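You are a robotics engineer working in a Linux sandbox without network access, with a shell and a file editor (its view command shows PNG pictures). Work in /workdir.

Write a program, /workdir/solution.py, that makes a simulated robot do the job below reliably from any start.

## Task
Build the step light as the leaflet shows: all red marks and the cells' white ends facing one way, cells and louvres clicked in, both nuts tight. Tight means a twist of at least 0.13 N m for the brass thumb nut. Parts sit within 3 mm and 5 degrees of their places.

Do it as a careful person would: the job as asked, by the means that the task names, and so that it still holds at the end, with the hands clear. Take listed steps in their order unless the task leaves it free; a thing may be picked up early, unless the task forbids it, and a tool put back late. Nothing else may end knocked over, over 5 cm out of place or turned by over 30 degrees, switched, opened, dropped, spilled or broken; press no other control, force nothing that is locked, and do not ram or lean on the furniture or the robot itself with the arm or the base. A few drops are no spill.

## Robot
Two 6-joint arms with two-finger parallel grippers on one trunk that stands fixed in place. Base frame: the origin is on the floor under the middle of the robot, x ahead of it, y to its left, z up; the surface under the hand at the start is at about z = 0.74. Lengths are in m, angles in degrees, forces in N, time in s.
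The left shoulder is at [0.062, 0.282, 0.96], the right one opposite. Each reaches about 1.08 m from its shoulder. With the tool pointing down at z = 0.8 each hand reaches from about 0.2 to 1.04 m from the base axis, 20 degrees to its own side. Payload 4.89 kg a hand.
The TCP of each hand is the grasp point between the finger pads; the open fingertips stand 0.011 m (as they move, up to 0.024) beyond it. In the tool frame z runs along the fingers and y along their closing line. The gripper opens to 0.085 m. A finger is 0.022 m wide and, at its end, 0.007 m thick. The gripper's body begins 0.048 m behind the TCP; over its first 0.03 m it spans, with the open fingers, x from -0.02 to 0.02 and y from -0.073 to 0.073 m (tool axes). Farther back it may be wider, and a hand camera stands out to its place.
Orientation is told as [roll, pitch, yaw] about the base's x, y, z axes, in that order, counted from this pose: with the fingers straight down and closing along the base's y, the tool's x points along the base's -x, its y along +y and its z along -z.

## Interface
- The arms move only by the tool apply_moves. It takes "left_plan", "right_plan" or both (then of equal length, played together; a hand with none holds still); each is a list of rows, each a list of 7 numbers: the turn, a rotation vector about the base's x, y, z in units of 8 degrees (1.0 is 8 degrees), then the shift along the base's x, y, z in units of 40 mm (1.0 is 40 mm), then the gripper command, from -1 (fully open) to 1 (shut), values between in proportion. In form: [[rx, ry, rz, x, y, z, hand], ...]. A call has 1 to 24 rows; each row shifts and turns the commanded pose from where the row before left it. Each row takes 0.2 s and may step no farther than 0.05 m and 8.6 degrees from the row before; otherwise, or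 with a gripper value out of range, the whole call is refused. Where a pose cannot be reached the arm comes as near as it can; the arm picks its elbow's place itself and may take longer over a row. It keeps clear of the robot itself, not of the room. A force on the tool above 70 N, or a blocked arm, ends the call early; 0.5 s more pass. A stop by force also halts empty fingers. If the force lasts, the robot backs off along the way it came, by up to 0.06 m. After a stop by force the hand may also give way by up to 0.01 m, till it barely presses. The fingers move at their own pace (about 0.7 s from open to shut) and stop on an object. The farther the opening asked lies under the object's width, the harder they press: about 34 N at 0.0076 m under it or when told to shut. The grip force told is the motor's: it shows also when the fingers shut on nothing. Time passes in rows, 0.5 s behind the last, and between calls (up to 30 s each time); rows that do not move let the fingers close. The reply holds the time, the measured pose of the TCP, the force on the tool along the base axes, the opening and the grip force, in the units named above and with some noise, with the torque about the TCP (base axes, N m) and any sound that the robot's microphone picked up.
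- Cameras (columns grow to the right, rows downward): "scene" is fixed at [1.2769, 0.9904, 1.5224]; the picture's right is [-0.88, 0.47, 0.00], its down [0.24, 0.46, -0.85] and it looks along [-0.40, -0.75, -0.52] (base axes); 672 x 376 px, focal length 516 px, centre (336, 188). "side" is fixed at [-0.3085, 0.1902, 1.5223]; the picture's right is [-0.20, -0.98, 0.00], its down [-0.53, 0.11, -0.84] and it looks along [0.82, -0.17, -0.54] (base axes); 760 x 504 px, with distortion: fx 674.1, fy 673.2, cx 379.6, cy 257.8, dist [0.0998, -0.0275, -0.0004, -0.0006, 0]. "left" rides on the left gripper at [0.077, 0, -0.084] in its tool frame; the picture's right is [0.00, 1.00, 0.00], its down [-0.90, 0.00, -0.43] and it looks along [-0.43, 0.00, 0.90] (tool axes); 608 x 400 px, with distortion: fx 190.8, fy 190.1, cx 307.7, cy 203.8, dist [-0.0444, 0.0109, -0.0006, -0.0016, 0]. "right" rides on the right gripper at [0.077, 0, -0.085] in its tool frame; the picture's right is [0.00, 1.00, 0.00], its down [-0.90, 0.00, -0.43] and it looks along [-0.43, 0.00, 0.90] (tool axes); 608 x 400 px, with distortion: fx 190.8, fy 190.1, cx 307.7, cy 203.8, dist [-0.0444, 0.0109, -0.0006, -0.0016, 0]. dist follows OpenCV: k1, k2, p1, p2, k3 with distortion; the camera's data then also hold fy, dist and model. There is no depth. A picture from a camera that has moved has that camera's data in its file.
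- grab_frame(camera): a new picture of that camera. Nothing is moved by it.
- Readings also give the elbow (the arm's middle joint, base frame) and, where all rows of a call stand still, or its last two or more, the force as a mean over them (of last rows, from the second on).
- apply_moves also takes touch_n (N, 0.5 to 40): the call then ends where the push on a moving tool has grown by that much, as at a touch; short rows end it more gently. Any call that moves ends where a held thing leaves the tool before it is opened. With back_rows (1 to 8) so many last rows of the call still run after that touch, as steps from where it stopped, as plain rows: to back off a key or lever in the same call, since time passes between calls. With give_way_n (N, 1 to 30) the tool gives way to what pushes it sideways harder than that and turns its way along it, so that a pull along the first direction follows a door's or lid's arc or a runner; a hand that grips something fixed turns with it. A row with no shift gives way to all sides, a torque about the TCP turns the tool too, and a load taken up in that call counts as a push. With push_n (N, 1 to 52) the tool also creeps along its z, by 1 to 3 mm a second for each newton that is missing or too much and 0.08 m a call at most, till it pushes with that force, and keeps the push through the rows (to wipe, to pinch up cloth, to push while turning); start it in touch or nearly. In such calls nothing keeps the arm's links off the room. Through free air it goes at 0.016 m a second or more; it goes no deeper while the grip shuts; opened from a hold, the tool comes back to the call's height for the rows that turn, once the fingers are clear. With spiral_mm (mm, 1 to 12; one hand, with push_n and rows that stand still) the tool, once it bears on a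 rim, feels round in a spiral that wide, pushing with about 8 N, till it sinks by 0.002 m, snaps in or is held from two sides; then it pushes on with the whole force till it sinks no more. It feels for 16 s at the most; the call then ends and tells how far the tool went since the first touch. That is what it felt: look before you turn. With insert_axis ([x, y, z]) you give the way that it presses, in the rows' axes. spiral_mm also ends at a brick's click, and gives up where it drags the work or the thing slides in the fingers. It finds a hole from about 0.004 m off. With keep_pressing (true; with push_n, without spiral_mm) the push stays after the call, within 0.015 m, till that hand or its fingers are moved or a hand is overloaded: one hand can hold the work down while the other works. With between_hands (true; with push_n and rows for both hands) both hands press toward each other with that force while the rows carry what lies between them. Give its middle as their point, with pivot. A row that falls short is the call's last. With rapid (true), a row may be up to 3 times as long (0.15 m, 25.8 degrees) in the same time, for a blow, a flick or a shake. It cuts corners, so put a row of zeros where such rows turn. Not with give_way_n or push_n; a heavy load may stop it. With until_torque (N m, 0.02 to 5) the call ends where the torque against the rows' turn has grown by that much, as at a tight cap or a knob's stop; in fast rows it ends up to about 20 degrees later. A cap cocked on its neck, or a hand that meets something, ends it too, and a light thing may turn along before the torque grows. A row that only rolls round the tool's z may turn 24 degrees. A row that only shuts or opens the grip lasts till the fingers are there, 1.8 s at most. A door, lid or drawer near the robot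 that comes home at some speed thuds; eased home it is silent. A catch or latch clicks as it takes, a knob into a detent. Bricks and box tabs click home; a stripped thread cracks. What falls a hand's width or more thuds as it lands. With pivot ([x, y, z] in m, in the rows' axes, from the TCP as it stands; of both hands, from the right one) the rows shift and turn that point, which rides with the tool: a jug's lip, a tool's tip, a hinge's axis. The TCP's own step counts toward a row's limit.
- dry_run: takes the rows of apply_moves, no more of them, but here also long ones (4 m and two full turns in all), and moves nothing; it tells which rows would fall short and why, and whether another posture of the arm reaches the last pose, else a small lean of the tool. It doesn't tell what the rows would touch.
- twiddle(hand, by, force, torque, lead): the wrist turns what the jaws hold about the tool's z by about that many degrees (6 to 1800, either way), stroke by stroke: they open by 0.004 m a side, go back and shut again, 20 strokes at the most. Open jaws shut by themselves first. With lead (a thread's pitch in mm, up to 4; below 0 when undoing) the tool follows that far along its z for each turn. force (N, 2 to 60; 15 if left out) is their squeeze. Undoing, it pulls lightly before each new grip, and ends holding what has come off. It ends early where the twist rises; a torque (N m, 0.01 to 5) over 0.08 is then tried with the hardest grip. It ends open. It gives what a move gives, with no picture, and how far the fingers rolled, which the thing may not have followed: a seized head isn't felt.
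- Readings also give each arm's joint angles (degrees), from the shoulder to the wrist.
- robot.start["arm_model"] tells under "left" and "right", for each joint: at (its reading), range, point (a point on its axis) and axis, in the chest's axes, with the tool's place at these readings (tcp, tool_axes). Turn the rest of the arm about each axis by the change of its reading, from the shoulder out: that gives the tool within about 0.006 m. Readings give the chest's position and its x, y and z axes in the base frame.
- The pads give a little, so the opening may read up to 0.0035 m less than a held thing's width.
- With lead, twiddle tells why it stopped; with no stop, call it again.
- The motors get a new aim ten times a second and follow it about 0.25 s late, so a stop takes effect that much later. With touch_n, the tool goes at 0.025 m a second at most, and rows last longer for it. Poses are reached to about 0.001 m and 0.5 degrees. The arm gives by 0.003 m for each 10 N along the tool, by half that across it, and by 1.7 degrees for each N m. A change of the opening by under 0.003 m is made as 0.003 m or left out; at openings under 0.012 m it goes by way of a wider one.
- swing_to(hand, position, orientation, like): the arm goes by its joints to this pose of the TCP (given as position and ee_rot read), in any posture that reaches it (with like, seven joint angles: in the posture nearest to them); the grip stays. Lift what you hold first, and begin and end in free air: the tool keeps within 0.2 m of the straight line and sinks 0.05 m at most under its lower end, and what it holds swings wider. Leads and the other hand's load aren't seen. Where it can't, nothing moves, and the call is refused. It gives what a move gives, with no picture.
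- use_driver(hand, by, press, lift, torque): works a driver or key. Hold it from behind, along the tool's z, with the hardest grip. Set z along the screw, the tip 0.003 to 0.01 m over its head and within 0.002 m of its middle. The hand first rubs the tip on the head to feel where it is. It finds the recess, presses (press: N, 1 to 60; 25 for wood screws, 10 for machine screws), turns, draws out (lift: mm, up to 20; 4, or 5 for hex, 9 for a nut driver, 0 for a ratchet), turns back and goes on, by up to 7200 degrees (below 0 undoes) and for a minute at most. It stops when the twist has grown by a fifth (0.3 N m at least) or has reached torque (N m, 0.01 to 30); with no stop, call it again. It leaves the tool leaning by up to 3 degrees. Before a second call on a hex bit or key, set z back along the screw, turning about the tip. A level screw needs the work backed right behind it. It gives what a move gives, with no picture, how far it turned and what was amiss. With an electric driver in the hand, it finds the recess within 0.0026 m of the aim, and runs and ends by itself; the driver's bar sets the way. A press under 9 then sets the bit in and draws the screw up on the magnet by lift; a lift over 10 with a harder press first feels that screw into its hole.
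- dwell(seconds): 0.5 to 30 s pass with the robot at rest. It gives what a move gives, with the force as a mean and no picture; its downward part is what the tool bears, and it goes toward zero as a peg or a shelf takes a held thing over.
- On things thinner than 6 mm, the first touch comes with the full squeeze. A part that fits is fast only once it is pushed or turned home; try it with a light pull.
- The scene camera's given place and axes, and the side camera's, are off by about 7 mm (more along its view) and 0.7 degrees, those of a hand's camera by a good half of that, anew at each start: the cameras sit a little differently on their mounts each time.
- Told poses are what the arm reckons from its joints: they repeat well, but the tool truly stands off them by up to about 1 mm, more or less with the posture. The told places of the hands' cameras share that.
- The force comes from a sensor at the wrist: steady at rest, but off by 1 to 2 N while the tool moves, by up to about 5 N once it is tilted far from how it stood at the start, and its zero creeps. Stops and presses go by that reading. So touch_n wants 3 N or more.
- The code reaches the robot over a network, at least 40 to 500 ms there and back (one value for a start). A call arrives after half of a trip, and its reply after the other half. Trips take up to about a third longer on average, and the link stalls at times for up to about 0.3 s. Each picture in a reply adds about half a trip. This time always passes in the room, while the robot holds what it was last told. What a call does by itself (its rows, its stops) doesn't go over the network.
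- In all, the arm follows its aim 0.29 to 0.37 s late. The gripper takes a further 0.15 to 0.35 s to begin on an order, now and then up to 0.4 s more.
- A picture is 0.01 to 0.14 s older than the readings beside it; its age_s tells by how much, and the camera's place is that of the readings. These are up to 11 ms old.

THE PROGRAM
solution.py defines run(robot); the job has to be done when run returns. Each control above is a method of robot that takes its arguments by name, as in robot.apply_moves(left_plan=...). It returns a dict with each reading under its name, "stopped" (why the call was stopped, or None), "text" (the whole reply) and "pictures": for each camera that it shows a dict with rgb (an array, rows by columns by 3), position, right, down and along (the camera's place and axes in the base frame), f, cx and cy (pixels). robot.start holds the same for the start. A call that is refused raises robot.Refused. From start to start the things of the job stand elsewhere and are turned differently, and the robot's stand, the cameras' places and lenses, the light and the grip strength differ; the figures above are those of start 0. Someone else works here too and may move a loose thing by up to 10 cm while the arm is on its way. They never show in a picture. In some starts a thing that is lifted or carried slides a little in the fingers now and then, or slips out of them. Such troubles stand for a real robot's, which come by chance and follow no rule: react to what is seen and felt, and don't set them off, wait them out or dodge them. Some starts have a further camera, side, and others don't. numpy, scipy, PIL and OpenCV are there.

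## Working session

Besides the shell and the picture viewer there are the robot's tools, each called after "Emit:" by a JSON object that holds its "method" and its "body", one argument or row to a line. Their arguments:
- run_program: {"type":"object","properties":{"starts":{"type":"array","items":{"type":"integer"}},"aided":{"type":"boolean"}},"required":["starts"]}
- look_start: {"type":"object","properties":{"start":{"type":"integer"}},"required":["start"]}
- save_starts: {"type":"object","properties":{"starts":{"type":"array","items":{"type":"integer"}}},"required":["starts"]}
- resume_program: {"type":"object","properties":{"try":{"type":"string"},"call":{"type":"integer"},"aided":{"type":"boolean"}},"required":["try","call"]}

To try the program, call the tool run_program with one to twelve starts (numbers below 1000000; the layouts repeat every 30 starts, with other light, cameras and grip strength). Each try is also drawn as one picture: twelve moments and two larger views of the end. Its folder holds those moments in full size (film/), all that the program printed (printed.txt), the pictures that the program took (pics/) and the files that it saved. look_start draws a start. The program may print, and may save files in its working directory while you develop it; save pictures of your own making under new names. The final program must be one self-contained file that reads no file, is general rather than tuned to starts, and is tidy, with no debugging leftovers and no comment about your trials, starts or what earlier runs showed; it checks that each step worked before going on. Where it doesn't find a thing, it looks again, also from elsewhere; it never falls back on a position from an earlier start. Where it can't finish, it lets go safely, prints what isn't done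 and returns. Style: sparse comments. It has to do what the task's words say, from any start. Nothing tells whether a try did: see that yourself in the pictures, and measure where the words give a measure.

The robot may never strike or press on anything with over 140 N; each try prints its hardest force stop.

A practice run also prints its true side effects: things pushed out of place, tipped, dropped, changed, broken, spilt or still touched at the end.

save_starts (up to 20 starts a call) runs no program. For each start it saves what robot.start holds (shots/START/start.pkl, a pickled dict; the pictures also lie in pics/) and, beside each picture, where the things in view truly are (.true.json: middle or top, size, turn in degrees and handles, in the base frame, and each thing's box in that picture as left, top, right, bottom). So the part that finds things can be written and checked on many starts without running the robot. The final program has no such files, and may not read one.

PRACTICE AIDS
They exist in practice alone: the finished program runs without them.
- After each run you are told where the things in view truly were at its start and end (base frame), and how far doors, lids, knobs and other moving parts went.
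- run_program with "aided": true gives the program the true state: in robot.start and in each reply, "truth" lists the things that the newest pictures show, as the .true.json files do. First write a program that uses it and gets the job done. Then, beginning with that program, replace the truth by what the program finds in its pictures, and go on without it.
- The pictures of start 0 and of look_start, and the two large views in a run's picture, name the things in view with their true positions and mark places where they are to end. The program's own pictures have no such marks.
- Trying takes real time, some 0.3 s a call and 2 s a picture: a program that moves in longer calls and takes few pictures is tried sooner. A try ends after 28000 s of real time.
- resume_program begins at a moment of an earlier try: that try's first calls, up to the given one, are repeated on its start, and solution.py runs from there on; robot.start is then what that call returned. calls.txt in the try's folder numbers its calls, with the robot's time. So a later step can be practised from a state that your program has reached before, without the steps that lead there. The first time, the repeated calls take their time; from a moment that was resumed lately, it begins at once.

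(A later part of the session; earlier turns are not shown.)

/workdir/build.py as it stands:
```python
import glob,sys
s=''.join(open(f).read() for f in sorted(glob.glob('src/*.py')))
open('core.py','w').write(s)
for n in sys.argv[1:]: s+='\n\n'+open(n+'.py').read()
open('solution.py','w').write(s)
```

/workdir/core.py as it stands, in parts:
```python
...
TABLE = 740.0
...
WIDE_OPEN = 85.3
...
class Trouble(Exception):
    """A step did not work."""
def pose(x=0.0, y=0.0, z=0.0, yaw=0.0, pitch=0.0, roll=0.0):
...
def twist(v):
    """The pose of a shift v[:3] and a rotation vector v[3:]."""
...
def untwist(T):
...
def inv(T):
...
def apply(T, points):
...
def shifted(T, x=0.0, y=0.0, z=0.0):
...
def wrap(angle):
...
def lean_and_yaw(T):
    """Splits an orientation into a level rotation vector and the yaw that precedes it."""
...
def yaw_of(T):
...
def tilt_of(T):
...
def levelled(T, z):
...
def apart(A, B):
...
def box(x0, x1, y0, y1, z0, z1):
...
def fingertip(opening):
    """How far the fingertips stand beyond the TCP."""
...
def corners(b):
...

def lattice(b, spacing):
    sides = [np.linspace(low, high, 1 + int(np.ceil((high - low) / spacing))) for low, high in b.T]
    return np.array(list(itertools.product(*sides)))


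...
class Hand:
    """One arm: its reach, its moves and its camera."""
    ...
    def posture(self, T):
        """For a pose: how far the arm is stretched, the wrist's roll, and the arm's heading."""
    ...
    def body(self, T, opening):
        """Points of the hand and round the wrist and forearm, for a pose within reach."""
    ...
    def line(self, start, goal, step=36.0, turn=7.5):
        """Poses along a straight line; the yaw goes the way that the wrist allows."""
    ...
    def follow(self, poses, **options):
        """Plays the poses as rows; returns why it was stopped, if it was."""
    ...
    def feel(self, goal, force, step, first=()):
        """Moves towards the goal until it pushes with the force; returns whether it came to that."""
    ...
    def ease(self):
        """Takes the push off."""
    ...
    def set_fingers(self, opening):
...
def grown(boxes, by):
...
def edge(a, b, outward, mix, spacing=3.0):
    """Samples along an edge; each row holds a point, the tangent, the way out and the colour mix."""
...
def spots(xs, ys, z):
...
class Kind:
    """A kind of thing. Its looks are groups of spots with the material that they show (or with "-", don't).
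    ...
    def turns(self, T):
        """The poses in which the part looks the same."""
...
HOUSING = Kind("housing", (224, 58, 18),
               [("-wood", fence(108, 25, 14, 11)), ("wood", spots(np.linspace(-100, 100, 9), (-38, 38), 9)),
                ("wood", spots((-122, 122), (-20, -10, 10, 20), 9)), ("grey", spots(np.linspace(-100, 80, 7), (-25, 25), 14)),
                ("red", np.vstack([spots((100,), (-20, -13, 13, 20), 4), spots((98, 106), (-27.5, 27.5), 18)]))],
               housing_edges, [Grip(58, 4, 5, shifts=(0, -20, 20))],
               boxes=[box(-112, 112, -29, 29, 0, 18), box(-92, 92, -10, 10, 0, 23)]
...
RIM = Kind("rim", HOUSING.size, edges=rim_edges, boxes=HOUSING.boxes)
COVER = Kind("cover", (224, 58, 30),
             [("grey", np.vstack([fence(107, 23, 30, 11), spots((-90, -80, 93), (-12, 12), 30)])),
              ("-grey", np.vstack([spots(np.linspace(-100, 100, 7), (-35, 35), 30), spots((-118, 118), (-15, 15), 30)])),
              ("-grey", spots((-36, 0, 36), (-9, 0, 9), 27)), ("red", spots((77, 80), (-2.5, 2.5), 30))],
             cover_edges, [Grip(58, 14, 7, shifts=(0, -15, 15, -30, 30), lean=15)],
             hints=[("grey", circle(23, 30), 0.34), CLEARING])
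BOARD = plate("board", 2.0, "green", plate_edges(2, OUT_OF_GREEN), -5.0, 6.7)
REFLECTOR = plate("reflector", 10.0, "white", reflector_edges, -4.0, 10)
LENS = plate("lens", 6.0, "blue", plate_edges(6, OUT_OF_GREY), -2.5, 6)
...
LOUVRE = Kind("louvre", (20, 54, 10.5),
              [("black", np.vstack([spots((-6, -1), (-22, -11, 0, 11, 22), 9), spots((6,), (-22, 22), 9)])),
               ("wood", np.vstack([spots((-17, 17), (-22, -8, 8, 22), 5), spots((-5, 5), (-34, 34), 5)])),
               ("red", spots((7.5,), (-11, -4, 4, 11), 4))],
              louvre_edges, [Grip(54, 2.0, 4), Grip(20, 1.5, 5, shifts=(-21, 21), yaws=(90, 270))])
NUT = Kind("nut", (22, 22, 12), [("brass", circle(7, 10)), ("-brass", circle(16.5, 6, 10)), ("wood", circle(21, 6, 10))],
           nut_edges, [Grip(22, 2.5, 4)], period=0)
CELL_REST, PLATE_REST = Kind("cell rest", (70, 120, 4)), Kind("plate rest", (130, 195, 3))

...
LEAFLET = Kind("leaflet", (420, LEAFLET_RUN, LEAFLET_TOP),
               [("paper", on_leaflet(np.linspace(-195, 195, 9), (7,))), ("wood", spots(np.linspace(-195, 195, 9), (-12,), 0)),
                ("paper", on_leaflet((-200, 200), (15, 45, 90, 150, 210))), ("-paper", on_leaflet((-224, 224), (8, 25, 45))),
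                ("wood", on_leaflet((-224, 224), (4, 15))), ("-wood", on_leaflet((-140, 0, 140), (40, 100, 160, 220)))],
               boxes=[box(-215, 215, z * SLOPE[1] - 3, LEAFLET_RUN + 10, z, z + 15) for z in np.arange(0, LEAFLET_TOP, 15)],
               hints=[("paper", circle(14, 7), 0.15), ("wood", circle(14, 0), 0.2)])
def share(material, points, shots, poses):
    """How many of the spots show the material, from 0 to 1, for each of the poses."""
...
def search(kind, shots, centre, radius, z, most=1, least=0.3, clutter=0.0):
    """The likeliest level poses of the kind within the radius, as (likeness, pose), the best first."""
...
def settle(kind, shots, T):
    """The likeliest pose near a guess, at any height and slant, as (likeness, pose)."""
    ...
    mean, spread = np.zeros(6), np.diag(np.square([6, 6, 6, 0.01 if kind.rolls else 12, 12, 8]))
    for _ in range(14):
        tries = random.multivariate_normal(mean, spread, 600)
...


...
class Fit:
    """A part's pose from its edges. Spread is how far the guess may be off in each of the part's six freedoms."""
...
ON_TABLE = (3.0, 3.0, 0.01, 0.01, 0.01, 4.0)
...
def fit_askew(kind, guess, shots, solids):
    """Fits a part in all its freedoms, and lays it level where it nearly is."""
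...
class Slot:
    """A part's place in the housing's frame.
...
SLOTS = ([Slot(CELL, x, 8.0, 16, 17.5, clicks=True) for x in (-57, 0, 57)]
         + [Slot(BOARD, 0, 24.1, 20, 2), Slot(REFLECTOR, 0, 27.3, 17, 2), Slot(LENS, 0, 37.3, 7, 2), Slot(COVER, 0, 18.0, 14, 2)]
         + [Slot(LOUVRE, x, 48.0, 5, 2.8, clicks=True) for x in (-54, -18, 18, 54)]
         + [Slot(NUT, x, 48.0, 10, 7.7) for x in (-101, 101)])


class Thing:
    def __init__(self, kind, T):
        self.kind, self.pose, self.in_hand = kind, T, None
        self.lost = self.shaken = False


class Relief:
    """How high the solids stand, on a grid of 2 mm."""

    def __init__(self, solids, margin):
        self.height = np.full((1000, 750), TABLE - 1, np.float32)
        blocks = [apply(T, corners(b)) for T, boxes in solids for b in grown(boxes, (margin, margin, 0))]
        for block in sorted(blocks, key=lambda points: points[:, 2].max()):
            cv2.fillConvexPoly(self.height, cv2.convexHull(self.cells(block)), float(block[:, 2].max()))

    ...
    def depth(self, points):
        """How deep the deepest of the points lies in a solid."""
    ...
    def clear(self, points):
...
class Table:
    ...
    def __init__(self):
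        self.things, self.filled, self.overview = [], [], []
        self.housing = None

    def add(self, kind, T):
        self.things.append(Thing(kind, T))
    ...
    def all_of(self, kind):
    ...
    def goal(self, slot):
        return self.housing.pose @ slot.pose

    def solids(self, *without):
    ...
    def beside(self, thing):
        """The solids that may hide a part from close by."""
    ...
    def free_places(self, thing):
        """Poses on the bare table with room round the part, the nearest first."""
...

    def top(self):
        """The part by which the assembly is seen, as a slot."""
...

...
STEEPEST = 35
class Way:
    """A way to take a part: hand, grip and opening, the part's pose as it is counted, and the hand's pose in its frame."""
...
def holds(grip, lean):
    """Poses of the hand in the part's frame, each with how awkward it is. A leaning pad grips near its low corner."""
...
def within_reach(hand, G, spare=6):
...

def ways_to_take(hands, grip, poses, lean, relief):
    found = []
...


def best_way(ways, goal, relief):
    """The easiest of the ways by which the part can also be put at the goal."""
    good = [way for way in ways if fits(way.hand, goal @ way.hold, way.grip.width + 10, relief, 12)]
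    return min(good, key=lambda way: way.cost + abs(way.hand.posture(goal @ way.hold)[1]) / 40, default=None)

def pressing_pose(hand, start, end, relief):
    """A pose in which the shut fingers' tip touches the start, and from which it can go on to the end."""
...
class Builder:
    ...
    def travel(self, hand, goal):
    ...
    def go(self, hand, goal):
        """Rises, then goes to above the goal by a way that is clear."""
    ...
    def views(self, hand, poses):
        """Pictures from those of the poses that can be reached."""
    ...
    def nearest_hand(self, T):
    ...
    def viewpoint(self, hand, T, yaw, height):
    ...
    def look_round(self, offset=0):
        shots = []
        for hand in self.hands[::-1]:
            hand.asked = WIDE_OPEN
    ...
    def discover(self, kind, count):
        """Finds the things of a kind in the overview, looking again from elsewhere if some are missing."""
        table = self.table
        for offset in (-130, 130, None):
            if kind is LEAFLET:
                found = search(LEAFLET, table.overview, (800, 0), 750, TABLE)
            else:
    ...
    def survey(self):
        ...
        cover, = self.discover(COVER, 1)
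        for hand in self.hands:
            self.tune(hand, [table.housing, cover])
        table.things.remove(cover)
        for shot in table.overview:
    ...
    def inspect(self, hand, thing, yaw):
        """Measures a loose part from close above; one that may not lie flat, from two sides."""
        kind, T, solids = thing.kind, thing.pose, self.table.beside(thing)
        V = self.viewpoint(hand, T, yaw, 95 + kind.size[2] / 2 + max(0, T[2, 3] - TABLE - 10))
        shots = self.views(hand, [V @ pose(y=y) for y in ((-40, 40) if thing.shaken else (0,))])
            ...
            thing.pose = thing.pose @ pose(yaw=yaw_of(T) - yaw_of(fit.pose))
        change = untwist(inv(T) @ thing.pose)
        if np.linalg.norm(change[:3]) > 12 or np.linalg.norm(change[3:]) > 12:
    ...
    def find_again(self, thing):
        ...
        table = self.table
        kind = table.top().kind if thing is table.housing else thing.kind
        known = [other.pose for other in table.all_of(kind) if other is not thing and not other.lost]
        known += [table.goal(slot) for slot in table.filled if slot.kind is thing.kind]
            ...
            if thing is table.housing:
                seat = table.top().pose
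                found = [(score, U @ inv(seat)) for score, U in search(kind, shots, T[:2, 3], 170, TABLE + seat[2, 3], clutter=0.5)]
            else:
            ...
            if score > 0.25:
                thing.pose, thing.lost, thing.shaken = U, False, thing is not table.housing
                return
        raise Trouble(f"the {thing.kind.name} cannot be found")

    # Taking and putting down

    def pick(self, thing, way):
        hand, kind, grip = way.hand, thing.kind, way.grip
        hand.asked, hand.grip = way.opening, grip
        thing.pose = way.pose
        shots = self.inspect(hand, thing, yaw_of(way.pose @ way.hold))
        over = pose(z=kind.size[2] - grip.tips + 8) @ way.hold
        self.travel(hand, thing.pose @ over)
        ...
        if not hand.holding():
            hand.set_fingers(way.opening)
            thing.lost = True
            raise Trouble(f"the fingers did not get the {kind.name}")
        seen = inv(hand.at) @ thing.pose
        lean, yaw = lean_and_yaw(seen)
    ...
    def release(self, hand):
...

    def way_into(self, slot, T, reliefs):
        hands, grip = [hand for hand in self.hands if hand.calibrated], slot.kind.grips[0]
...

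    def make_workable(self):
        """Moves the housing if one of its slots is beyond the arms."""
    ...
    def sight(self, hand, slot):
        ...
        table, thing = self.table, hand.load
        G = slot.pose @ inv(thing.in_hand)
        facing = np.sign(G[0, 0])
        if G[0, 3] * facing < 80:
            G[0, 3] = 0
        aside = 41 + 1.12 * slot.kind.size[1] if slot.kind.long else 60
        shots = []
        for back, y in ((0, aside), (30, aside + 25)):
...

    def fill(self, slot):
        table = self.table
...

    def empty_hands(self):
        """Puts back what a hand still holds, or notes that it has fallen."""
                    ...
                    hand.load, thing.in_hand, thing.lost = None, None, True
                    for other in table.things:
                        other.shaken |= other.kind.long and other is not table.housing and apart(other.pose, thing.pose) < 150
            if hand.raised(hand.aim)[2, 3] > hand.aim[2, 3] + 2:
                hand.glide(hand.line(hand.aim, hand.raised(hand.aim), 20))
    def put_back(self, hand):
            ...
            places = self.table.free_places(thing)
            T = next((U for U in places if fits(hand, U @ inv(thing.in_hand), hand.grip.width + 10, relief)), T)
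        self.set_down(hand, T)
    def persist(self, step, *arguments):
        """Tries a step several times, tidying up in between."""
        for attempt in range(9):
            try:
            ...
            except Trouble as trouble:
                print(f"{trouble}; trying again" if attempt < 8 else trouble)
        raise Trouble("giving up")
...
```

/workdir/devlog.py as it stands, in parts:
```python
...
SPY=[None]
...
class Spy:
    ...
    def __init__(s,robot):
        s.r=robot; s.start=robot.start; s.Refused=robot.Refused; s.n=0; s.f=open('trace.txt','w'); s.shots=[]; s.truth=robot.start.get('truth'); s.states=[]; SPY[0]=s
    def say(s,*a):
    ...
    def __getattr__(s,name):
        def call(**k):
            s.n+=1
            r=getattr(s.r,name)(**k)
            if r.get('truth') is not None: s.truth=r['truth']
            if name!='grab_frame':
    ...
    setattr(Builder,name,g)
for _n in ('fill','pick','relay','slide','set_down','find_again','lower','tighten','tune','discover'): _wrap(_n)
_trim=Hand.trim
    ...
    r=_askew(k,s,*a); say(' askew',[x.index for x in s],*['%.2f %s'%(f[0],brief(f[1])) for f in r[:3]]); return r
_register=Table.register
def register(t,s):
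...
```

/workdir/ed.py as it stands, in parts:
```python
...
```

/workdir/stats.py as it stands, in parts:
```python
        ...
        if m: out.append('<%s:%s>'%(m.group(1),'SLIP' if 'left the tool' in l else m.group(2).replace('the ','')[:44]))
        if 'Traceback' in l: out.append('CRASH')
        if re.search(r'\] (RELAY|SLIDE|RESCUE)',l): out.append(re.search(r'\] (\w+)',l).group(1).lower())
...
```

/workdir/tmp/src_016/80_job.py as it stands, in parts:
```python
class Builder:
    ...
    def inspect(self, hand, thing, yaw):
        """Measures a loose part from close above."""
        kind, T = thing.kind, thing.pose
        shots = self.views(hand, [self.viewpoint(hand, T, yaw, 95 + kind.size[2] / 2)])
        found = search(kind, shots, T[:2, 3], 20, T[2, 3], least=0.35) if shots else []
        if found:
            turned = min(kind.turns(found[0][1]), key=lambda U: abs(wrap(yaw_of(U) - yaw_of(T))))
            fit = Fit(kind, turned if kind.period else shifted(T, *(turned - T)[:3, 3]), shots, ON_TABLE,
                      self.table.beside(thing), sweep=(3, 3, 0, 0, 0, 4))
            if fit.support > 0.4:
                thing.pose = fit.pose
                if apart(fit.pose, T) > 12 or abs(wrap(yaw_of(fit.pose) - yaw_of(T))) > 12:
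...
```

```bash
cd /workdir && cat > tmp/e2.py <<'EOF'
from ed import *
# ---- table
sub('60','''Slot(BOARD, 0, 24.1, 20, 2), Slot(REFLECTOR, 0, 27.3, 17, 2), Slot(LENS, 0, 37.3, 7, 2), Slot(COVER, 0, 18.0, 14, 2)]''',
'''Slot(BOARD, 0, 24.1, 20, 4), Slot(REFLECTOR, 0, 27.3, 17, 5), Slot(LENS, 0, 37.3, 7, 4), Slot(COVER, 0, 18.0, 14, 2.5)]''')
sub('60','''for x in (-101, 101)])
''','''for x in (-101, 101)])
BARE = Slot(RIM, 0, 0, 0, 0)
''')
sub('60','''        self.lost = self.shaken = False
''','''        self.lost = self.shaken = False
        self.misses = []

    def on_rails(self):
        return self.kind.lies_at > 8 and abs(self.pose[2, 3] - TABLE - self.kind.lies_at) < 1.5 and tilt_of(self.pose) < 2
''')
sub('60','''        blocks = [apply(T, corners(b)) for T, boxes in solids for b in grown(boxes, (margin, margin, 0))]
''','''        blocks = [apply(T, corners(piece)) for T, boxes in solids for b in grown(boxes, (margin, margin, 0))
                  for piece in ([b] if T[2, 2] > 0.9999 else diced(b, 12))]
''')
sub('10','''def lattice(b, spacing):
    sides = [np.linspace(low, high, 1 + int(np.ceil((high - low) / spacing))) for low, high in b.T]
    return np.array(list(itertools.product(*sides)))
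''','''def marks(b, spacing):
    return [np.linspace(low, high, 1 + int(np.ceil((high - low) / spacing))) for low, high in b.T]


def lattice(b, spacing):
    return np.array(list(itertools.product(*marks(b, spacing))))


def diced(b, spacing):
    xs, ys, _ = marks(b, spacing)
    return [box(*x, *y, *b[:, 2]) for x in zip(xs, xs[1:]) for y in zip(ys, ys[1:])]
''')
sub('60','''        self.housing = None

''','''        self.housing, self.play = None, np.eye(4)

''')
sub('60','''        return self.housing.pose @ slot.pose
''','''        rides = slot is self.top() or slot.kind is LOUVRE
        return self.housing.pose @ (self.play if rides else np.eye(4)) @ slot.pose
''')
between('60','    def top(self):',None,'''    def slides(self, thing):
        """For each way that a part can be drawn, the shifts along it and the poses in which it would then lie."""
        T, relief, rails = thing.pose, self.relief(thing), inv(self.all_of(PLATE_REST)[0].pose)
        length, width = thing.kind.size[:2] / 2
        underside = lattice(box(-length, length, -width, width, 1.5, 1.5), 10)
        touching = max(0, relief.depth(apply(T, underside))) if tilt_of(T) > 2 else 0
        for angle in (90, 270, 0, 180, 45, 135, 225, 315):
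            stops = []
            for shift in np.outer(np.arange(12, 150, 12), pose(yaw=yaw_of(T) + angle)[:3, 0]):
                U = shifted(T, *shift)
                if relief.depth(apply(U, underside)) > touching or (thing.on_rails() and (abs((rails @ U)[:2, 3]) > [25, 72]).any()):
                    break
                U = U if thing.on_rails() else levelled(U, TABLE)
                if relief.clear(apply(U, underside)):
                    stops.append((shift, U))
            yield stops

    def measure(self, thing, shots):
        """The pose in which the pictures show a loose part near where it should be, if they do."""
        kind, T, solids = thing.kind, thing.pose, self.beside(thing)
        if thing.shaken:
            fits = [fit_askew(kind, U, shots, solids) for U in (settle(kind, shots, T)[1], T)]
        else:
            found = [U for _, U in search(kind, shots, T[:2, 3], 20, T[2, 3], least=0.3)]
            found = [min(kind.turns(U), key=lambda U: abs(wrap(yaw_of(U) - yaw_of(T)))) for U in found]
            fits = [Fit(kind, U, shots, ON_TABLE, solids, sweep=(3, 3, 0, 0, 0, 4)) for U in found]
        fit = max(fits, key=lambda fit: fit.support, default=None)
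        if not fit or fit.support < 0.4:
            return None
        return fit.pose if kind.period else fit.pose @ pose(yaw=yaw_of(T) - yaw_of(fit.pose))

    def top(self):
        """The slot of the part by which the assembly is seen best."""
        return next((slot for slot in self.filled[::-1] if slot.kind in (REFLECTOR, LENS, COVER)), BARE)

    def posts(self):
        return self.housing.pose, HOUSING.boxes[2:]

    def register(self, shots):
        """Measures where the assembly stands; returns how far off its ends may be, if it was seen where expected."""
        top = self.top()
        above = [(self.goal(slot), grown(slot.kind.boxes, (2, 2, 0))) for slot in self.filled if slot.pose[2, 3] > top.pose[2, 3] + 20]
        others = self.solids(self.housing, *self.all_of(LEAFLET))
        fit = Fit(top.kind, self.goal(top), shots, ON_TABLE, [*others, *above, self.posts()], sweep=(4, 4, 0, 0, 0, 2))
        if fit.support < 0.5:
            return np.inf
        doubt = np.linalg.norm(fit.error[[0, 1, 5]] * [1, 1, np.radians(100)])
        if doubt < 0.8:
            self.housing.pose = fit.pose @ inv(self.play @ top.pose)
        return doubt

    def seated(self, slot, shots):
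        """Whether the pictures show the part in its slot."""
        T = self.goal(slot)
        if not slot.kind.long:
            return share(*slot.kind.looks[0], shots, T) > 0.5
        fit = Fit(slot.kind, T, shots, (3, 3, 3, 0.01, 3, 4), [self.posts()], sweep=(4, 4, 0, 0, 0, 2))
        ends = apply(inv(T) @ fit.pose, spots((-93, 93), (0,), 0))
        return fit.support > 0.5 and abs(ends[:, 2]).max() < 0.45 * slot.mouth

    def note_play(self, shots):
        """Measures from above how the part just put on lies within its play on the pins or studs."""
        slot, self.play = self.filled[-1], np.eye(4)
        if slot.kind is not COVER:
            rim = Fit(RIM, self.housing.pose, shots, ON_TABLE, [(self.goal(slot), grown(slot.kind.boxes, 2))], sweep=(4, 4, 0, 0, 0, 2))
            if rim.support > 0.6:
                self.housing.pose = rim.pose
        if slot is self.top():
            before = self.housing.pose
            self.register(shots)
            change = untwist(inv(before) @ self.housing.pose)
            self.play = pose(*change[:2].clip(-0.6, 0.6), 0, change[5].clip(-0.35, 0.35))
            self.housing.pose = self.housing.pose @ inv(self.play)
''')
# ---- plan
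between('70','def ways_to_take','def best_way','''def unrolled(kind, T):
    """In the frame of a rolled part, a frame that is up to 20 degrees nearer level and as low as its low edge."""
    middle = pose(z=kind.size[2] / 2)
    S = middle @ pose(roll=-np.clip(np.degrees(np.arctan2(T[2, 1], T[2, 2])), -20, 20)) @ inv(middle)
    return S @ pose(z=apply(inv(S), corners(kind.boxes[0]))[:, 2].min())


def ways_to_take(hand, thing, T, grip, relief, loosely=False):
    """The ways to take a part that lies at T. Taken loosely, it is only fit to be laid down elsewhere."""
    found, away = [], apart(hand.aim, hand.home) < 20
    for U, (cost, hold) in itertools.product(thing.kind.turns(T), holds(grip, STEEPEST if loosely else grip.lean)):
        for extra, hold in [(0, hold)] + ([(4, unrolled(thing.kind, U) @ hold)] if loosely and abs(U[2, 1]) > 0.1 else []):
            G = U @ hold
            if not within_reach(hand, G) or any(apart(G, M) < 12 and abs(G[:3, 1] @ M[:3, 1]) > 0.99 for M in thing.misses):
                continue
            for opening in (grip.width + 16, grip.width + 7):
                lift = max(0, relief.depth(hand.body(G, opening)) + fingertip(grip.width) - fingertip(opening) + 1.2)
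                if lift < grip.leeway:
                    stretch, roll, _ = hand.posture(G)
                    extra += abs(roll) / 40 + max(0, stretch - 770) / 15 + 4 * away + 2 * lift + grip.width + 16 - opening
                    found.append(Way(cost + extra, hand, grip, opening, U, hold))
                    break
    return found


''')
sub('70','''    good = [way for way in ways if fits(way.hand, goal @ way.hold, way.grip.width + 10, relief, 12)]
    return min(good, key=lambda way: way.cost + abs(way.hand.posture(goal @ way.hold)[1]) / 40, default=None)''',
'''    ways = sorted(ways, key=lambda way: way.cost + abs(way.hand.posture(goal @ way.hold)[1]) / 40)
    return next((way for way in ways if fits(way.hand, goal @ way.hold, way.grip.width + 10, relief, 12)), None)''')
# ---- job
between('80','        kind, T, solids = thing.kind, thing.pose, self.table.beside(thing)\n        V =','        change = untwist(inv(T) @ thing.pose)','''        kind, T = thing.kind, thing.pose
        V = self.viewpoint(hand, T, yaw, 95 + kind.size[2] / 2 + max(0, T[2, 3] - TABLE - 10))
        shots = self.views(hand, [V @ pose(y=y) for y in ((-40, 40) if thing.shaken else (0,))])
        found = self.table.measure(thing, shots) if shots else None
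        if found is None:
            thing.lost = True
            raise Trouble(f"the {kind.name} is not where it was")
        thing.pose, thing.shaken = found, False
''')
sub('80','''        kind = table.top().kind if thing is table.housing else thing.kind
''','''        kind, seat = thing.kind, np.eye(4)
        if thing is table.housing and table.top().kind is COVER:
            kind, seat = COVER, table.top().pose
''')
sub('80','''                seat = table.top().pose
''','')
sub('80','''thing is not table.housing
                return
        raise Trouble(f"the {thing.kind.name} cannot be found")
''','''thing is not table.housing
                return self.check_neighbours(thing, shots)
        raise Trouble(f"the {thing.kind.name} cannot be found")

    def check_neighbours(self, thing, shots):
        """Measures the long parts again that a fallen one may have knocked."""
        for other in self.table.things:
            if other.kind.long and other.kind.grips and other not in (thing, self.table.housing) and apart(other.pose, thing.pose) < 150:
                other.shaken = True
                found = self.table.measure(other, shots)
                other.pose = other.pose if found is None else found
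''')
sub('80','''            hand.set_fingers(way.opening)
            thing.lost = True
''','''            hand.set_fingers(way.opening)
            thing.lost = True
            thing.misses.append(G)
''')
between('80','    def way_into(','    def make_workable','''    def way_into(self, slot, thing, T, reliefs):
        ways = [way for hand in self.hands if hand.calibrated for way in ways_to_take(hand, thing, T, slot.kind.grips[0], reliefs[0])]
        return best_way(ways, self.table.goal(slot), reliefs[1])

    def ways_to_move(self, thing, T, relief):
        ways = []
        for hand, grip in itertools.product(self.hands, thing.kind.grips):
            ways += sorted(ways_to_take(hand, thing, T, grip, relief, loosely=True), key=lambda way: way.cost)[:4]
        return [way for way in ways if way.cost < min(other.cost for other in ways) + 12]

    def relay(self, thing, will_do):
        """Moves a part to the nearest free place that will do; returns whether there is one."""
        relief = self.table.relief(thing)
        ways = self.ways_to_move(thing, thing.pose, relief)
        for T in self.table.free_places(thing) if ways else []:
            way = best_way(ways, shifted(T, z=12), relief)
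            if way and will_do(T):
                self.pick(thing, way)
                self.set_down(way.hand, T)
                return True
        return False

    def plan_slide(self, thing, will_do):
        """The shortest slide to well within where it will do, as the hand, its pose, the shift and the part's end."""
        T, size, relief, plans = thing.pose, thing.kind.size, self.table.relief(thing), []
        hands = sorted(self.hands, key=lambda hand: hand is not self.nearest_hand(T))
        for stops in self.table.slides(thing):
            first = next((k for k, (_, U) in enumerate(stops) if will_do(U)), None)
            if first is not None:
                plans.append((np.linalg.norm(stops[first][0]), *stops[first:first + 3][-1]))
        for (_, shift, U), hand in itertools.product(sorted(plans, key=lambda plan: plan[0]), hands):
            start = apply(T, [0, np.copysign(max(0, size[1] / 2 - 11), shift @ T[:3, 1]), size[2]])
            G = pressing_pose(hand, start, start + shift, relief)
            if G is not None:
                return hand, G, shift, U
        return None

    def slide(self, thing, will_do):
        """Draws a part with the fingertips to where it will do; returns whether there is such a place."""
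        plan = self.plan_slide(thing, will_do)
        if plan:
            hand = plan[0]
            hand.asked = WIDE_OPEN
            self.inspect(hand, thing, hand.posture(thing.pose)[2] + 1)
            plan = self.plan_slide(thing, will_do)
        if not plan:
            return False
        hand, G, shift, end = plan
        hand.asked, slope = 0, np.sin(np.radians(tilt_of(thing.pose)))
        self.travel(hand, G)
        if not hand.feel(shifted(G, z=6 + 14 * slope), 5, 5) and hand.feel(shifted(G, z=-5), 4, 1.5):
            pressed = shifted(hand.at, z=-2)
            hand.follow([pressed, pressed] + hand.line(pressed, shifted(pressed, *shift), 7), **({"push_n": 6} if slope > 0.05 else {}))
            hand.aim, thing.pose, thing.shaken = hand.at.copy(), end, slope > 0.05
        self.go(hand, hand.aim)
        hand.asked = WIDE_OPEN
        self.inspect(hand, thing, yaw_of(hand.aim))
        return True

    def fetch(self, slot):
        """Takes a part for the slot, having brought it within reach if need be; returns the hand."""
        table = self.table
        for _ in range(4):
            reliefs = {thing: (table.relief(thing), table.relief(table.housing, thing)) for thing in table.all_of(slot.kind)}
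            options = [(self.way_into(slot, thing, thing.pose, reliefs[thing]), thing) for thing in reliefs]
            way, thing = min(options, key=lambda option: option[0].cost if option[0] else np.inf)
            if way:
                self.pick(thing, way)
                return way.hand
            handy = lambda T: self.way_into(slot, thing, T, reliefs[thing])
            movable = lambda T: self.ways_to_move(thing, T, reliefs[thing][0])
            means = (self.slide, self.relay) if thing.on_rails() else (self.relay, self.slide)
            if not (any(move(thing, handy) for move in means) or self.slide(thing, movable)):
                thing.lost, thing.misses = True, []
                break
        raise Trouble(f"the {slot.kind.name} cannot be brought within reach")

''')
between('80','        G = slot.pose @ inv(thing.in_hand)\n        facing','        shots = []\n        for back','''        G = slot.pose @ inv(thing.in_hand)
        lean, yaw = lean_and_yaw(G)
        facing = np.sign(G[0, 0])
        G = twist(np.r_[G[0, 3] if G[0, 3] * facing > 80 else 0, 0, G[2, 3], lean.clip(-8, 8)]) @ pose(yaw=yaw)
        aside = 82 if slot.kind.long else 60
''')
between('80','    def fill(self, slot):','    def empty_hands','''    def put_in(self, slot):
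        """Fetches a part and puts it into the slot; returns the hand and the part."""
        hand = self.fetch(slot)
        thing = hand.load
        for _ in range(5):
            self.sight(hand, slot)
            G = self.table.goal(slot) @ next(self.nudges) @ inv(thing.in_hand)
            if self.lower(hand, G, slot):
                break
            hand.ease()
        else:
            raise Trouble(f"the {slot.kind.name} does not go in")
        if slot.kind is not NUT:
            self.release(hand)
        elif not self.tighten(hand, G):
            thing.lost = True
            raise Trouble("the nut does not tighten")
        return hand, thing

    def fill(self, slot):
        table = self.table
        for thing in table.all_of(slot.kind):
            if thing.lost:
                self.find_again(thing)
        hand, thing = self.nearest_hand(table.housing.pose), table.all_of(slot.kind)[0]
        in_place = any(abs(untwist(inv(table.goal(slot)) @ T)).max() < 4 for T in slot.kind.turns(thing.pose))
        if not (slot.kind.long and in_place and thing.shaken and not thing.doubted):
            hand, thing = self.put_in(slot)
        above = min((table.housing.pose, table.housing.pose @ pose(yaw=180)), key=lambda T: abs(wrap(yaw_of(T) - yaw_of(hand.aim))))
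        shots = self.views(hand, [above]) if slot.kind.long else []
        shots = shots or [hand.look()]
        thing.doubted = not table.seated(slot, shots)
        if thing.doubted:
            thing.lost = table.housing.lost = True
            raise Trouble(f"the {slot.kind.name} is not seen in its place")
        table.things.remove(thing)
        table.filled.append(slot)
        if slot.kind.long:
            table.note_play(shots)

''')
sub('60','self.lost = self.shaken = False','self.lost = self.shaken = self.doubted = False')
sub('80','''                    for other in table.things:
                        other.shaken |= other.kind.long and other is not table.housing and apart(other.pose, thing.pose) < 150
''','')
sub('80','''        table = self.table
        for hand in self.hands:
            thing = hand.load
''','''        for hand in self.hands:
            thing = hand.load
''')
sub('80','fits(hand, U @ inv(thing.in_hand), hand.grip.width + 10, relief)','fits(hand, shifted(U, z=12) @ inv(thing.in_hand), hand.grip.width + 10, relief)')
sub('80','''range(9):''','''range(14):''')
sub('80','attempt < 8','attempt < 13')
EOF
PYTHONPATH=. python3 tmp/e2.py; python3 build.py devlog xf; cat mock.py
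```

```text
"""Kinematic mock with perfect perception: exercises planner and job logic."""
import sys,types,time,pickle,glob,traceback
import dv,core
from core import *
from dv import truth,KINDS,brief
real=dict(search=core.search,Fit=core.Fit,share=core.share,sight=core.Table.sightings)
def overview(s):
    if 1<=s<=12: return dv.survey_shots(s)
    g=glob.glob(f'runs/*_start{s}/fits.pkl')
    return dv.logged(g[0].split('/')[1])[:6] if g else None
class Mock:
    class Refused(Exception): pass
    def __init__(m,s):
        m.start=pickle.load(open(f'shots/{s}/start.pkl','rb'))
        m.things=[types.SimpleNamespace(kind=KINDS[k],pose=shifted(T,z=1 if k=='cell' else 0),done=False) for k,T in truth(s) if k in KINDS and k!='leaflet']
        m.H={n:Hand(m,n) for n in('left','right')}; m.at={n:h.aim.copy() for n,h in m.H.items()}; m.w={n:85.3 for n in m.H}; m.held={n:None for n in m.H}
        m.calls=m.rows=m.pics=0; m.time=0
    def reply(m,stopped=None,text=''):
        r=dict(stopped=stopped,text=text)
        for n,T in m.at.items():
            r[n+'_position']=T[:3,3]/1000; r[n+'_ee_rot']=Rotation.from_matrix(T[:3,:3]).as_euler('xyz',degrees=True); r[n+'_gripper_width']=m.w[n]/1000
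        return r
    def support(m,t,P):
        B=[x for x in m.things if x.kind is HOUSING][0]
        for sl in SLOTS:
            if sl.kind is t.kind and apart(B.pose@sl.pose,P)<1.2: return TABLE+sl.pose[2,3]+(5.5 if t.kind is NUT else 0),sl
        return TABLE,None
    def apply_moves(m,left_plan=None,right_plan=None,touch_n=None):
        n='left' if left_plan else 'right'; rows=left_plan or right_plan; m.calls+=1; m.time+=1; text=''
        assert len(rows)<=24
        for r in rows:
            r=np.array(r); m.time+=max(.2,np.linalg.norm(r[3:6])*40/25 if touch_n else 0)
            assert np.linalg.norm(r[:3])*8<=8.6 and np.linalg.norm(r[3:6])*40<=50,r
            T=m.at[n].copy(); T[:3,:3]=Rotation.from_rotvec(r[:3]*8,degrees=True).as_matrix()@T[:3,:3]; T[:3,3]+=r[3:6]*40
            st,roll,_=m.H[n].posture(T)
            if st>816.5 or abs(roll)>175: print('   UNREACHABLE',st,roll); return m.reply(None,'out of reach')
            ask=85.3*(1-r[6])/2
            if m.held[n] and ask>m.w[n]+1: m.held[n]=None
            if not m.held[n]:
                tip=apply(T,[0,0,-22])
                for t in m.things:
                    q=apply(inv(t.pose),tip)
                    for k,g in enumerate(t.kind.grips):
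                        if ask<g.width<m.w[n]-3 and abs(q[k])<45 and abs(q[1-k])<(9 if t.kind is NUT else 4) and -6<q[2]<t.kind.size[2]+6 and not t.done: m.held[n]=(t,inv(T)@t.pose); m.w[n]=g.width
                if not m.held[n]: m.w[n]=ask
            if m.held[n]:
                t,rel=m.held[n]; P=T@rel; z,sl=m.support(t,P)
                if P[2,3]<z-.01 and touch_n:
                    T[2,3]+=z-P[2,3]; m.at[n]=T; t.pose=T@rel
                    if sl and sl.kind is not NUT: t.done=True
                    return m.reply('touch','heard: snap' if sl and sl.clicks else '')
                t.pose=P
            elif ask<1:
                tip=apply(T,corners(box(-11,11,-7,7,-24,-24))); low=tip[tip[:,2]<tip[:,2].min()+1.5].mean(0); low[2]=tip[:,2].min()
                for t in m.things:
                    q=apply(inv(t.pose),low)
                    if (abs(q[:2])<t.kind.size[:2]/2+3).all() and q[2]<t.kind.size[2]:
                        if touch_n: T[2,3]+=t.kind.size[2]-q[2]; m.at[n]=T; return m.reply('touch')
                        t.pose=shifted(t.pose,*(T-m.at[n])[:2,3])
            m.at[n]=T
        return m.reply()
    def twiddle(m,hand,**k):
        m.held[hand][0].done=True; m.held[hand]=None; m.w[hand]=32; m.time+=150
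        return m.reply('x','fingers rolled: 2000.0 rose to the torque')
def test(s,verbose=False):
    ov=overview(s)
    if ov is None: return
    m=Mock(s); core.search=real['search']
    leaf=core.search(LEAFLET,ov,(800,0),750,TABLE)[0][1]
    def near(kind,c,r): return sorted([t for t in m.things if t.kind is kind and np.hypot(*(t.pose[:2,3]-c))<r],key=lambda t:np.hypot(*(t.pose[:2,3]-c)))
    core.search=lambda kind,shots,c,r,z,most=1,least=0:[(1,leaf)] if kind is LEAFLET else [(1,t.pose.copy()) for t in near(kind,c,r)][:most]
    core.Table.sightings=lambda self,kind,shots,z,centre=None,radius=0:[(1,t.pose.copy()) for t in m.things if t.kind is kind]
    class F:
        def __init__(f,kind,guess,*a,**k):
            t=near(kind,guess[:2,3],8); f.support=1.0 if t else 0; f.error=np.zeros(6)
            f.pose=min(kind.turns(t[0].pose),key=lambda U:abs(wrap(yaw_of(U)-yaw_of(guess)))) if t else guess
            if t and kind is NUT: f.pose=guess.copy(); f.pose[:3,3]=t[0].pose[:3,3]
    core.Fit=F; core.share=lambda m,p,s,T:1 if T.ndim==2 else real['share'](m,p,s,T)
    def cal(hand,*a): hand.calibrated=True; return True
    core.calibrate=cal
    def look(h): m.pics+=1; m.time+=.5; return types.SimpleNamespace(tool=h.at.copy())
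    core.Hand.look=look
    b=Builder(m); ev=[]
    lr=b.look_round
    b.look_round=lambda *a:(lr(*a),list(ov))[1]
    for name in('relay','slide','pick'):
        def w(thing,x,f=getattr(b,name),name=name):
            T=thing.pose.copy()
            if name=='pick':
                ev.append(f'{x.hand.name[0].upper()}{thing.kind.name[:3]}'+('X' if x.grip is not thing.kind.grips[0] else '')+(f'^{tilt_of(x.hold):.0f}' if tilt_of(x.hold)>1 else '')+(f'/{x.hold[0,3]-x.hold[0,2]*22:.0f}' if abs(x.hold[0,3]-x.hold[0,2]*22)>8 else '')); return f(thing,x)
            r=f(thing,x); ev.append(f'[{name} {thing.kind.name} {apart(T,thing.pose):.0f} {r}]'); return r
        setattr(b,name,w)
    t=time.time()
    try: b.build(); b.finish(); ok='ok'
    except Trouble as e: ok='FAIL '+str(e)
    print(s,ok,f'{m.calls}c {m.pics}p {m.time:.0f}s cpu{time.time()-t:.0f}',''.join(h.name[0] for h in b.hands if h.calibrated),' '.join(ev))
if __name__=='__main__':
    for s in map(int,sys.argv[1:]): test(s)Traceback (most recent call last):
  File "/workdir/tmp/e2.py", line 20, in <module>
    sub('10','''def lattice(b, spacing):
    ~~~^^^^^^^^^^^^^^^^^^^^^^^^^^^^^^^^^
        sides = [np.linspace(low, high, 1 + int(np.ceil((high - low) / spacing))) for low, high in b.T]
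        ^^^^^^^^^^^^^^^^^^^^^^^^^^^^^^^^^^^^^^^^^^^^^^^^^^^^^^^^^^^^^^^^^^^^^^^^^^^^^^^^^^^^^^^^^^^^^^^
    ...<11 lines>...
        return [box(*x, *y, *b[:, 2]) for x in zip(xs, xs[1:]) for y in zip(ys, ys[1:])]
        ^^^^^^^^^^^^^^^^^^^^^^^^^^^^^^^^^^^^^^^^^^^^^^^^^^^^^^^^^^^^^^^^^^^^^^^^^^^^^^^^
    ''')
    ^^^^
  File "/workdir/ed.py", line 3, in sub
    s=open(f).read(); assert s.count(a)>=1,(f,a); assert n!=1 or s.count(a)==1,(f,a,s.count(a)); open(f,'w').write(s.replace(a,b))
                             ^^^^^^^^^^^^^
AssertionError: ('/workdir/src/10_base.py', 'def lattice(b, spacing):\n    sides = [np.linspace(low, high, 1 + int(np.ceil((high - low) / spacing))) for low, high in b.T]\n    return np.array(list(itertools.product(*sides)))\n')
```

```bash
cd /workdir && grep -n "def lattice" src/*.py; cp tmp/src_017/60_table.py src/; sed -i "s/^sub('10','''def lattice/sub('20','''def lattice/" tmp/e2.py; PYTHONPATH=. python3 tmp/e2.py; python3 build.py devlog xf
python3 - <<'EOF'
import sys; sys.path.insert(0,'/workdir')
from ed import *
sub('mock.py',"t=near(kind,guess[:2,3],8); f.support","kind=HOUSING if kind is RIM else kind; t=near(kind,guess[:2,3],8); f.support")
sub('mock.py',"core.share=lambda m,p,s,T:1 if T.ndim==2","core.Table.seated=lambda *a:True; core.share=lambda m,p,s,T:1 if T.ndim==2")
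EOF
python3 build.py devlog xf; (python3 mock.py 1 2 3 4 5 6 7 8 9 10 11 12 > tmp/m1.txt 2>&1 & python3 mock.py 13 14 15 16 17 18 19 20 21 22 23 24 > tmp/m2.txt 2>&1; wait); cat tmp/m1.txt tmp/m2.txt | cut -c1-260
```

```text
src/20_arm.py:7:def lattice(b, spacing):
1 ok 213c 84p 893s cpu2 lr Rcel Lcel Lcel Lboa Lref Llen Lcov Llou Llou Llou Rlou [relay louvre 45 True] Llou Lnut Lnut
2 ok 212c 85p 904s cpu2 lr Lcel Lcel Lcel Lboa^15 Lref^20/16 [slide lens 24 True] Llen^20/32 Lcov Llou Llou Llou Llou Lnut Rnut
3 ok 217c 87p 906s cpu2 lr Rcel Rcel Rcel Lboa Lref^5 [slide lens 48 True] Llen^15 Lcov Llou Llou Rlou Rlou^5 [relay louvre 43 True] Rlou Rnut Rnut
4 ok 202c 83p 858s cpu1 lr Rcel Rcel Rcel Lboa Lref Llen^10 Rcov Rlou Rlou Rlou Rlou Rnut Rnut
5 ok 206c 85p 881s cpu2 lr Rcel Rcel Rcel Lboa Lref^20 [slide lens 72 True] Llen^20 Lcov Llou Llou Llou Rlou Lnut Lnut
6 ok 236c 89p 957s cpu2 lr Lhou [relay housing 196 True] Lcel Lcel Rcel [relay cell 117 True] Lcel Lboa Lref Llen^5 Lcov Llou Llou Llou Rlou [relay louvre 45 True] Llou Lnut Lnut
7 ok 214c 85p 905s cpu2 lr Lcel Lcel Lcel Lboa Lref^20 [slide lens 72 True] Llen^20 Rcov^5 Llou Llou Llou Rlou Lnut Rnut
8 ok 197c 83p 841s cpu1 lr Rcel Rcel Rcel Lboa Lref Llen^5 Rcov Rlou Rlou Rlou Rlou Rnut Rnut
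9 ok 207c 84p 873s cpu2 lr Rcel Rcel Rcel Lboa Lref [slide lens 60 True] Llen^5 Lcov Llou Llou Llou Llou Lnut Lnut
10 ok 237c 91p 966s cpu5 lr Lcel Lcel Lcel Lboa^10 [slide reflector 0 False] [relay reflector 0 False] [slide reflector 60 True] [slide reflector 12 True] Lref^15 [slide lens 144 True] Llen^10 Lcov Llou Llou Llou Rlou [relay louvre 66 True] Llou Lnut Rnut
11 ok 204c 83p 871s cpu1 lr Rcel Rcel Rcel Lboa Lref^5 Llen^10 Lcov Llou Llou Rlou Rlou Lnut Lnut
12 ok 195c 83p 838s cpu1 lr Rcel Rcel Rcel Rboa Rref Rlen Rcov Rlou Rlou Rlou Rlou Rnut Rnut
13 ok 245c 91p 974s cpu3 lr Lcel Lcel Lcel Lboa Lref^20/-16 [slide lens 84 True] Llen^20 Lcov Llou Llou^5 [relay louvre 81 True] Llou Llou^15 [relay louvre 59 True] Llou Rlou [relay louvre 73 True] Llou Lnut Lnut
14 ok 230c 89p 957s cpu3 lr Lcel Lcel Lcel Lboa [slide reflector 24 True] Lref^20/-32 [slide lens 120 True] Llen^10 Lcov Llou Llou Llou Rlou [relay louvre 62 True] Llou Lnut Lnut
15 ok 221c 87p 929s cpu3 lr Rcel Rcel Rcel Lboa^5 [slide reflector 72 True] Lref^5 [slide lens 132 True] Llen^15 Rcov Rlou Rlou Rlou Rlou Rnut Lnut
16 ok 215c 86p 902s cpu2 lr Rcel Rcel Rcel Lboa Lref [slide lens 84 True] Llen Lcov Llou Rlou Rlou Rlou^15 [relay louvre 64 True] Rlou Rnut Rnut
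17 ok 210c 85p 882s cpu2 lr Rcel Rcel Rcel Lboa Lref Llen Rcov Rlou Rlou Rlou RlouX [relay louvre 49 True] Rlou Rnut Rnut
18 ok 199c 83p 853s cpu1 lr Rcel Rcel Rcel Lboa Lref Llen^20/32 Rcov Rlou Rlou Rlou Rlou Lnut Lnut
19 ok 213c 85p 899s cpu2 lr Rcel Rcel Rcel Lboa Lref [slide lens 36 True] Llen Rcov Rlou Rlou Rlou Rlou Rnut Lnut
20 ok 221c 87p 936s cpu2 lr Rcel Rcel Rcel Lboa Lref^5 [slide lens 84 True] Llen Rcov^15/26 Rlou Rlou Rlou RlouX [relay louvre 49 True] Llou Rnut Rnut
21 ok 209c 84p 868s cpu2 lr Lcel Lcel Lcel Lboa Lref Llen Lcov^35/23 [relay cover 115 True] Lcov Llou Llou Llou Llou Lnut Lnut
22 ok 215c 84p 919s cpu2 lr Rcel Rcel Rcel Lboa Lref^15 [slide lens 48 True] Llen^20 Lcov Llou Llou Llou Rlou Rnut Rnut
23 ok 199c 83p 854s cpu1 lr Rcel Rcel Rcel Lboa Lref^5 Llen^20/16 Rcov Rlou Rlou Rlou Rlou Lnut Lnut
24 ok 238c 89p 977s cpu2 lr Rcel Lcel Lcel Lboa Lref [slide lens 60 True] Llen Lcov Llou Rlou Rlou [relay louvre 53 True] Llou LlouX^30 [relay louvre 130 True] Llou Lnut Rnut
```

```bash
cd /workdir && cat > tmp/e3.py <<'EOF'
from ed import *
sub('60','> [25, 72]).any()','> [25, 80]).any()')
sub('40','''CELL_REST, PLATE_REST = Kind("cell rest", (70, 120, 4)), Kind("plate rest", (130, 195, 3))''',
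'''CELL_REST = Kind("cell rest", (70, 120, 4))
PLATE_REST = Kind("plate rest", (130, 195, 10), boxes=[box(-65, 65, -97, 97, 0, 3)] + [box(x - 4, x + 4, -97, 97, 0, 9.5) for x in (-58, 58)])''')
between('70','            for opening in (grip.width + 16, grip.width + 7):','    return found\n\n\ndef best_way','''            beneath = relief.depth(hand.body(G, grip.width))
            for opening in (grip.width + 16, grip.width + 7):
                beside = relief.depth(hand.body(G, opening)) + fingertip(grip.width) - fingertip(opening)
                lift = max(0, beside + 1.2, beneath + 1.2)
                if lift < grip.leeway:
                    stretch, roll, _ = hand.posture(G)
                    extra += abs(roll) / 40 + max(0, stretch - 770) / 15 + 4 * away + 2 * lift + grip.width + 16 - opening
                    found.append(Way(cost + extra, hand, grip, opening, U, shifted(hold, z=lift if beneath > beside + 1 else 0)))
                    break
''')
sub('devlog.py','''            r=getattr(s.r,name)(**k)
''','''            cut=None
            if s.inject is not None and name=='apply_moves':
                key='left_plan' if 'left_plan' in k else 'right_plan'; cut,g=s.inject; s.inject=None
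                k[key]=[r[:6]+[g if i>=cut else r[6]] for i,r in enumerate(k[key][:cut+3])]
                s.say('INJECT at row',cut)
            r=getattr(s.r,name)(**k)
            if cut is not None: r=dict(r,stopped='injected',text=r['text']+'\\nleft the tool (injected)')
''')
sub('devlog.py','s.states=[];','s.inject=None;')
sub('devlog.py',"'tune','discover')","'tune','discover','check_neighbours')")
sub('devlog.py',"_register=Table.register","""_seated=Table.seated
def seated(t,a,b):
    r=_seated(t,a,b); say(' seated',r); return r
Table.seated=seated
_np=Table.note_play
def note_play(t,s):
    _np(t,s); say(' play',untwist(t.play)[[0,1,5]])
Table.note_play=note_play
_register=Table.register""")
EOF
PYTHONPATH=. python3 tmp/e3.py
cat > xdrop.py <<'EOF'
CHANCE={'cell':0.2,'board':0.5,'reflector':0.5,'lens':0.5,'cover':0.4,'louvre':0.2,'nut':0.3}
RNG=[None]; PLAN={}
_fill=Builder.fill
def fill(self,slot):
    if RNG[0] is None: RNG[0]=np.random.default_rng(int(abs(SPY[0].start['pictures']['scene']['position'][0])*1e7))
    if slot not in PLAN:
        PLAN[slot]=1; PLAN['left']=RNG[0].choice([0,0,0,0,1,2]) if RNG[0].random()<CHANCE[slot.kind.name] else None
    return _fill(self,slot)
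Builder.fill=fill
_glide=Hand.glide
def glide(self,poses):
    if self.load and PLAN.get('left') is not None and len(poses)>2 and apart(poses[0],poses[-1])>25:
        if PLAN['left']==0:
            n=min(len(poses),21); SPY[0].inject=(int(RNG[0].integers(min(3,n-2),n)),1-2*min(85,self.grip.width+6)/WIDE_OPEN); PLAN['left']=None
        else: PLAN['left']-=1
    return _glide(self,poses)
Hand.glide=glide
run=spied(run)
EOF
python3 build.py devlog xdrop; python3 mock.py 10 21 24 14 | cut -c1-250; sed -i "s/if 'Traceback' in l/if 'INJECT' in l: out.append('INJ')\n        if 'Traceback' in l/" stats.py
```

```text
10 ok 230c 89p 950s cpu3 lr Lcel Lcel Lcel Lboa^10 [slide reflector 72 True] Lref^10 [slide lens 144 True] Llen^10 Lcov Llou Llou Llou Rlou [relay louvre 66 True] Llou Lnut Rnut
21 ok 209c 84p 868s cpu2 lr Lcel Lcel Lcel Lboa Lref Llen Lcov^35/23 [relay cover 115 True] Lcov Llou Llou Llou Llou Lnut Lnut
24 ok 238c 89p 977s cpu2 lr Rcel Lcel Lcel Lboa Lref [slide lens 60 True] Llen Lcov Llou Rlou Rlou [relay louvre 53 True] Llou LlouX^30 [relay louvre 130 True] Llou Lnut Rnut
14 ok 230c 89p 957s cpu3 lr Lcel Lcel Lcel Lboa [slide reflector 24 True] Lref^20/-32 [slide lens 120 True] Llen^10 Lcov Llou Llou Llou Rlou [relay louvre 62 True] Llou Lnut Lnut
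```

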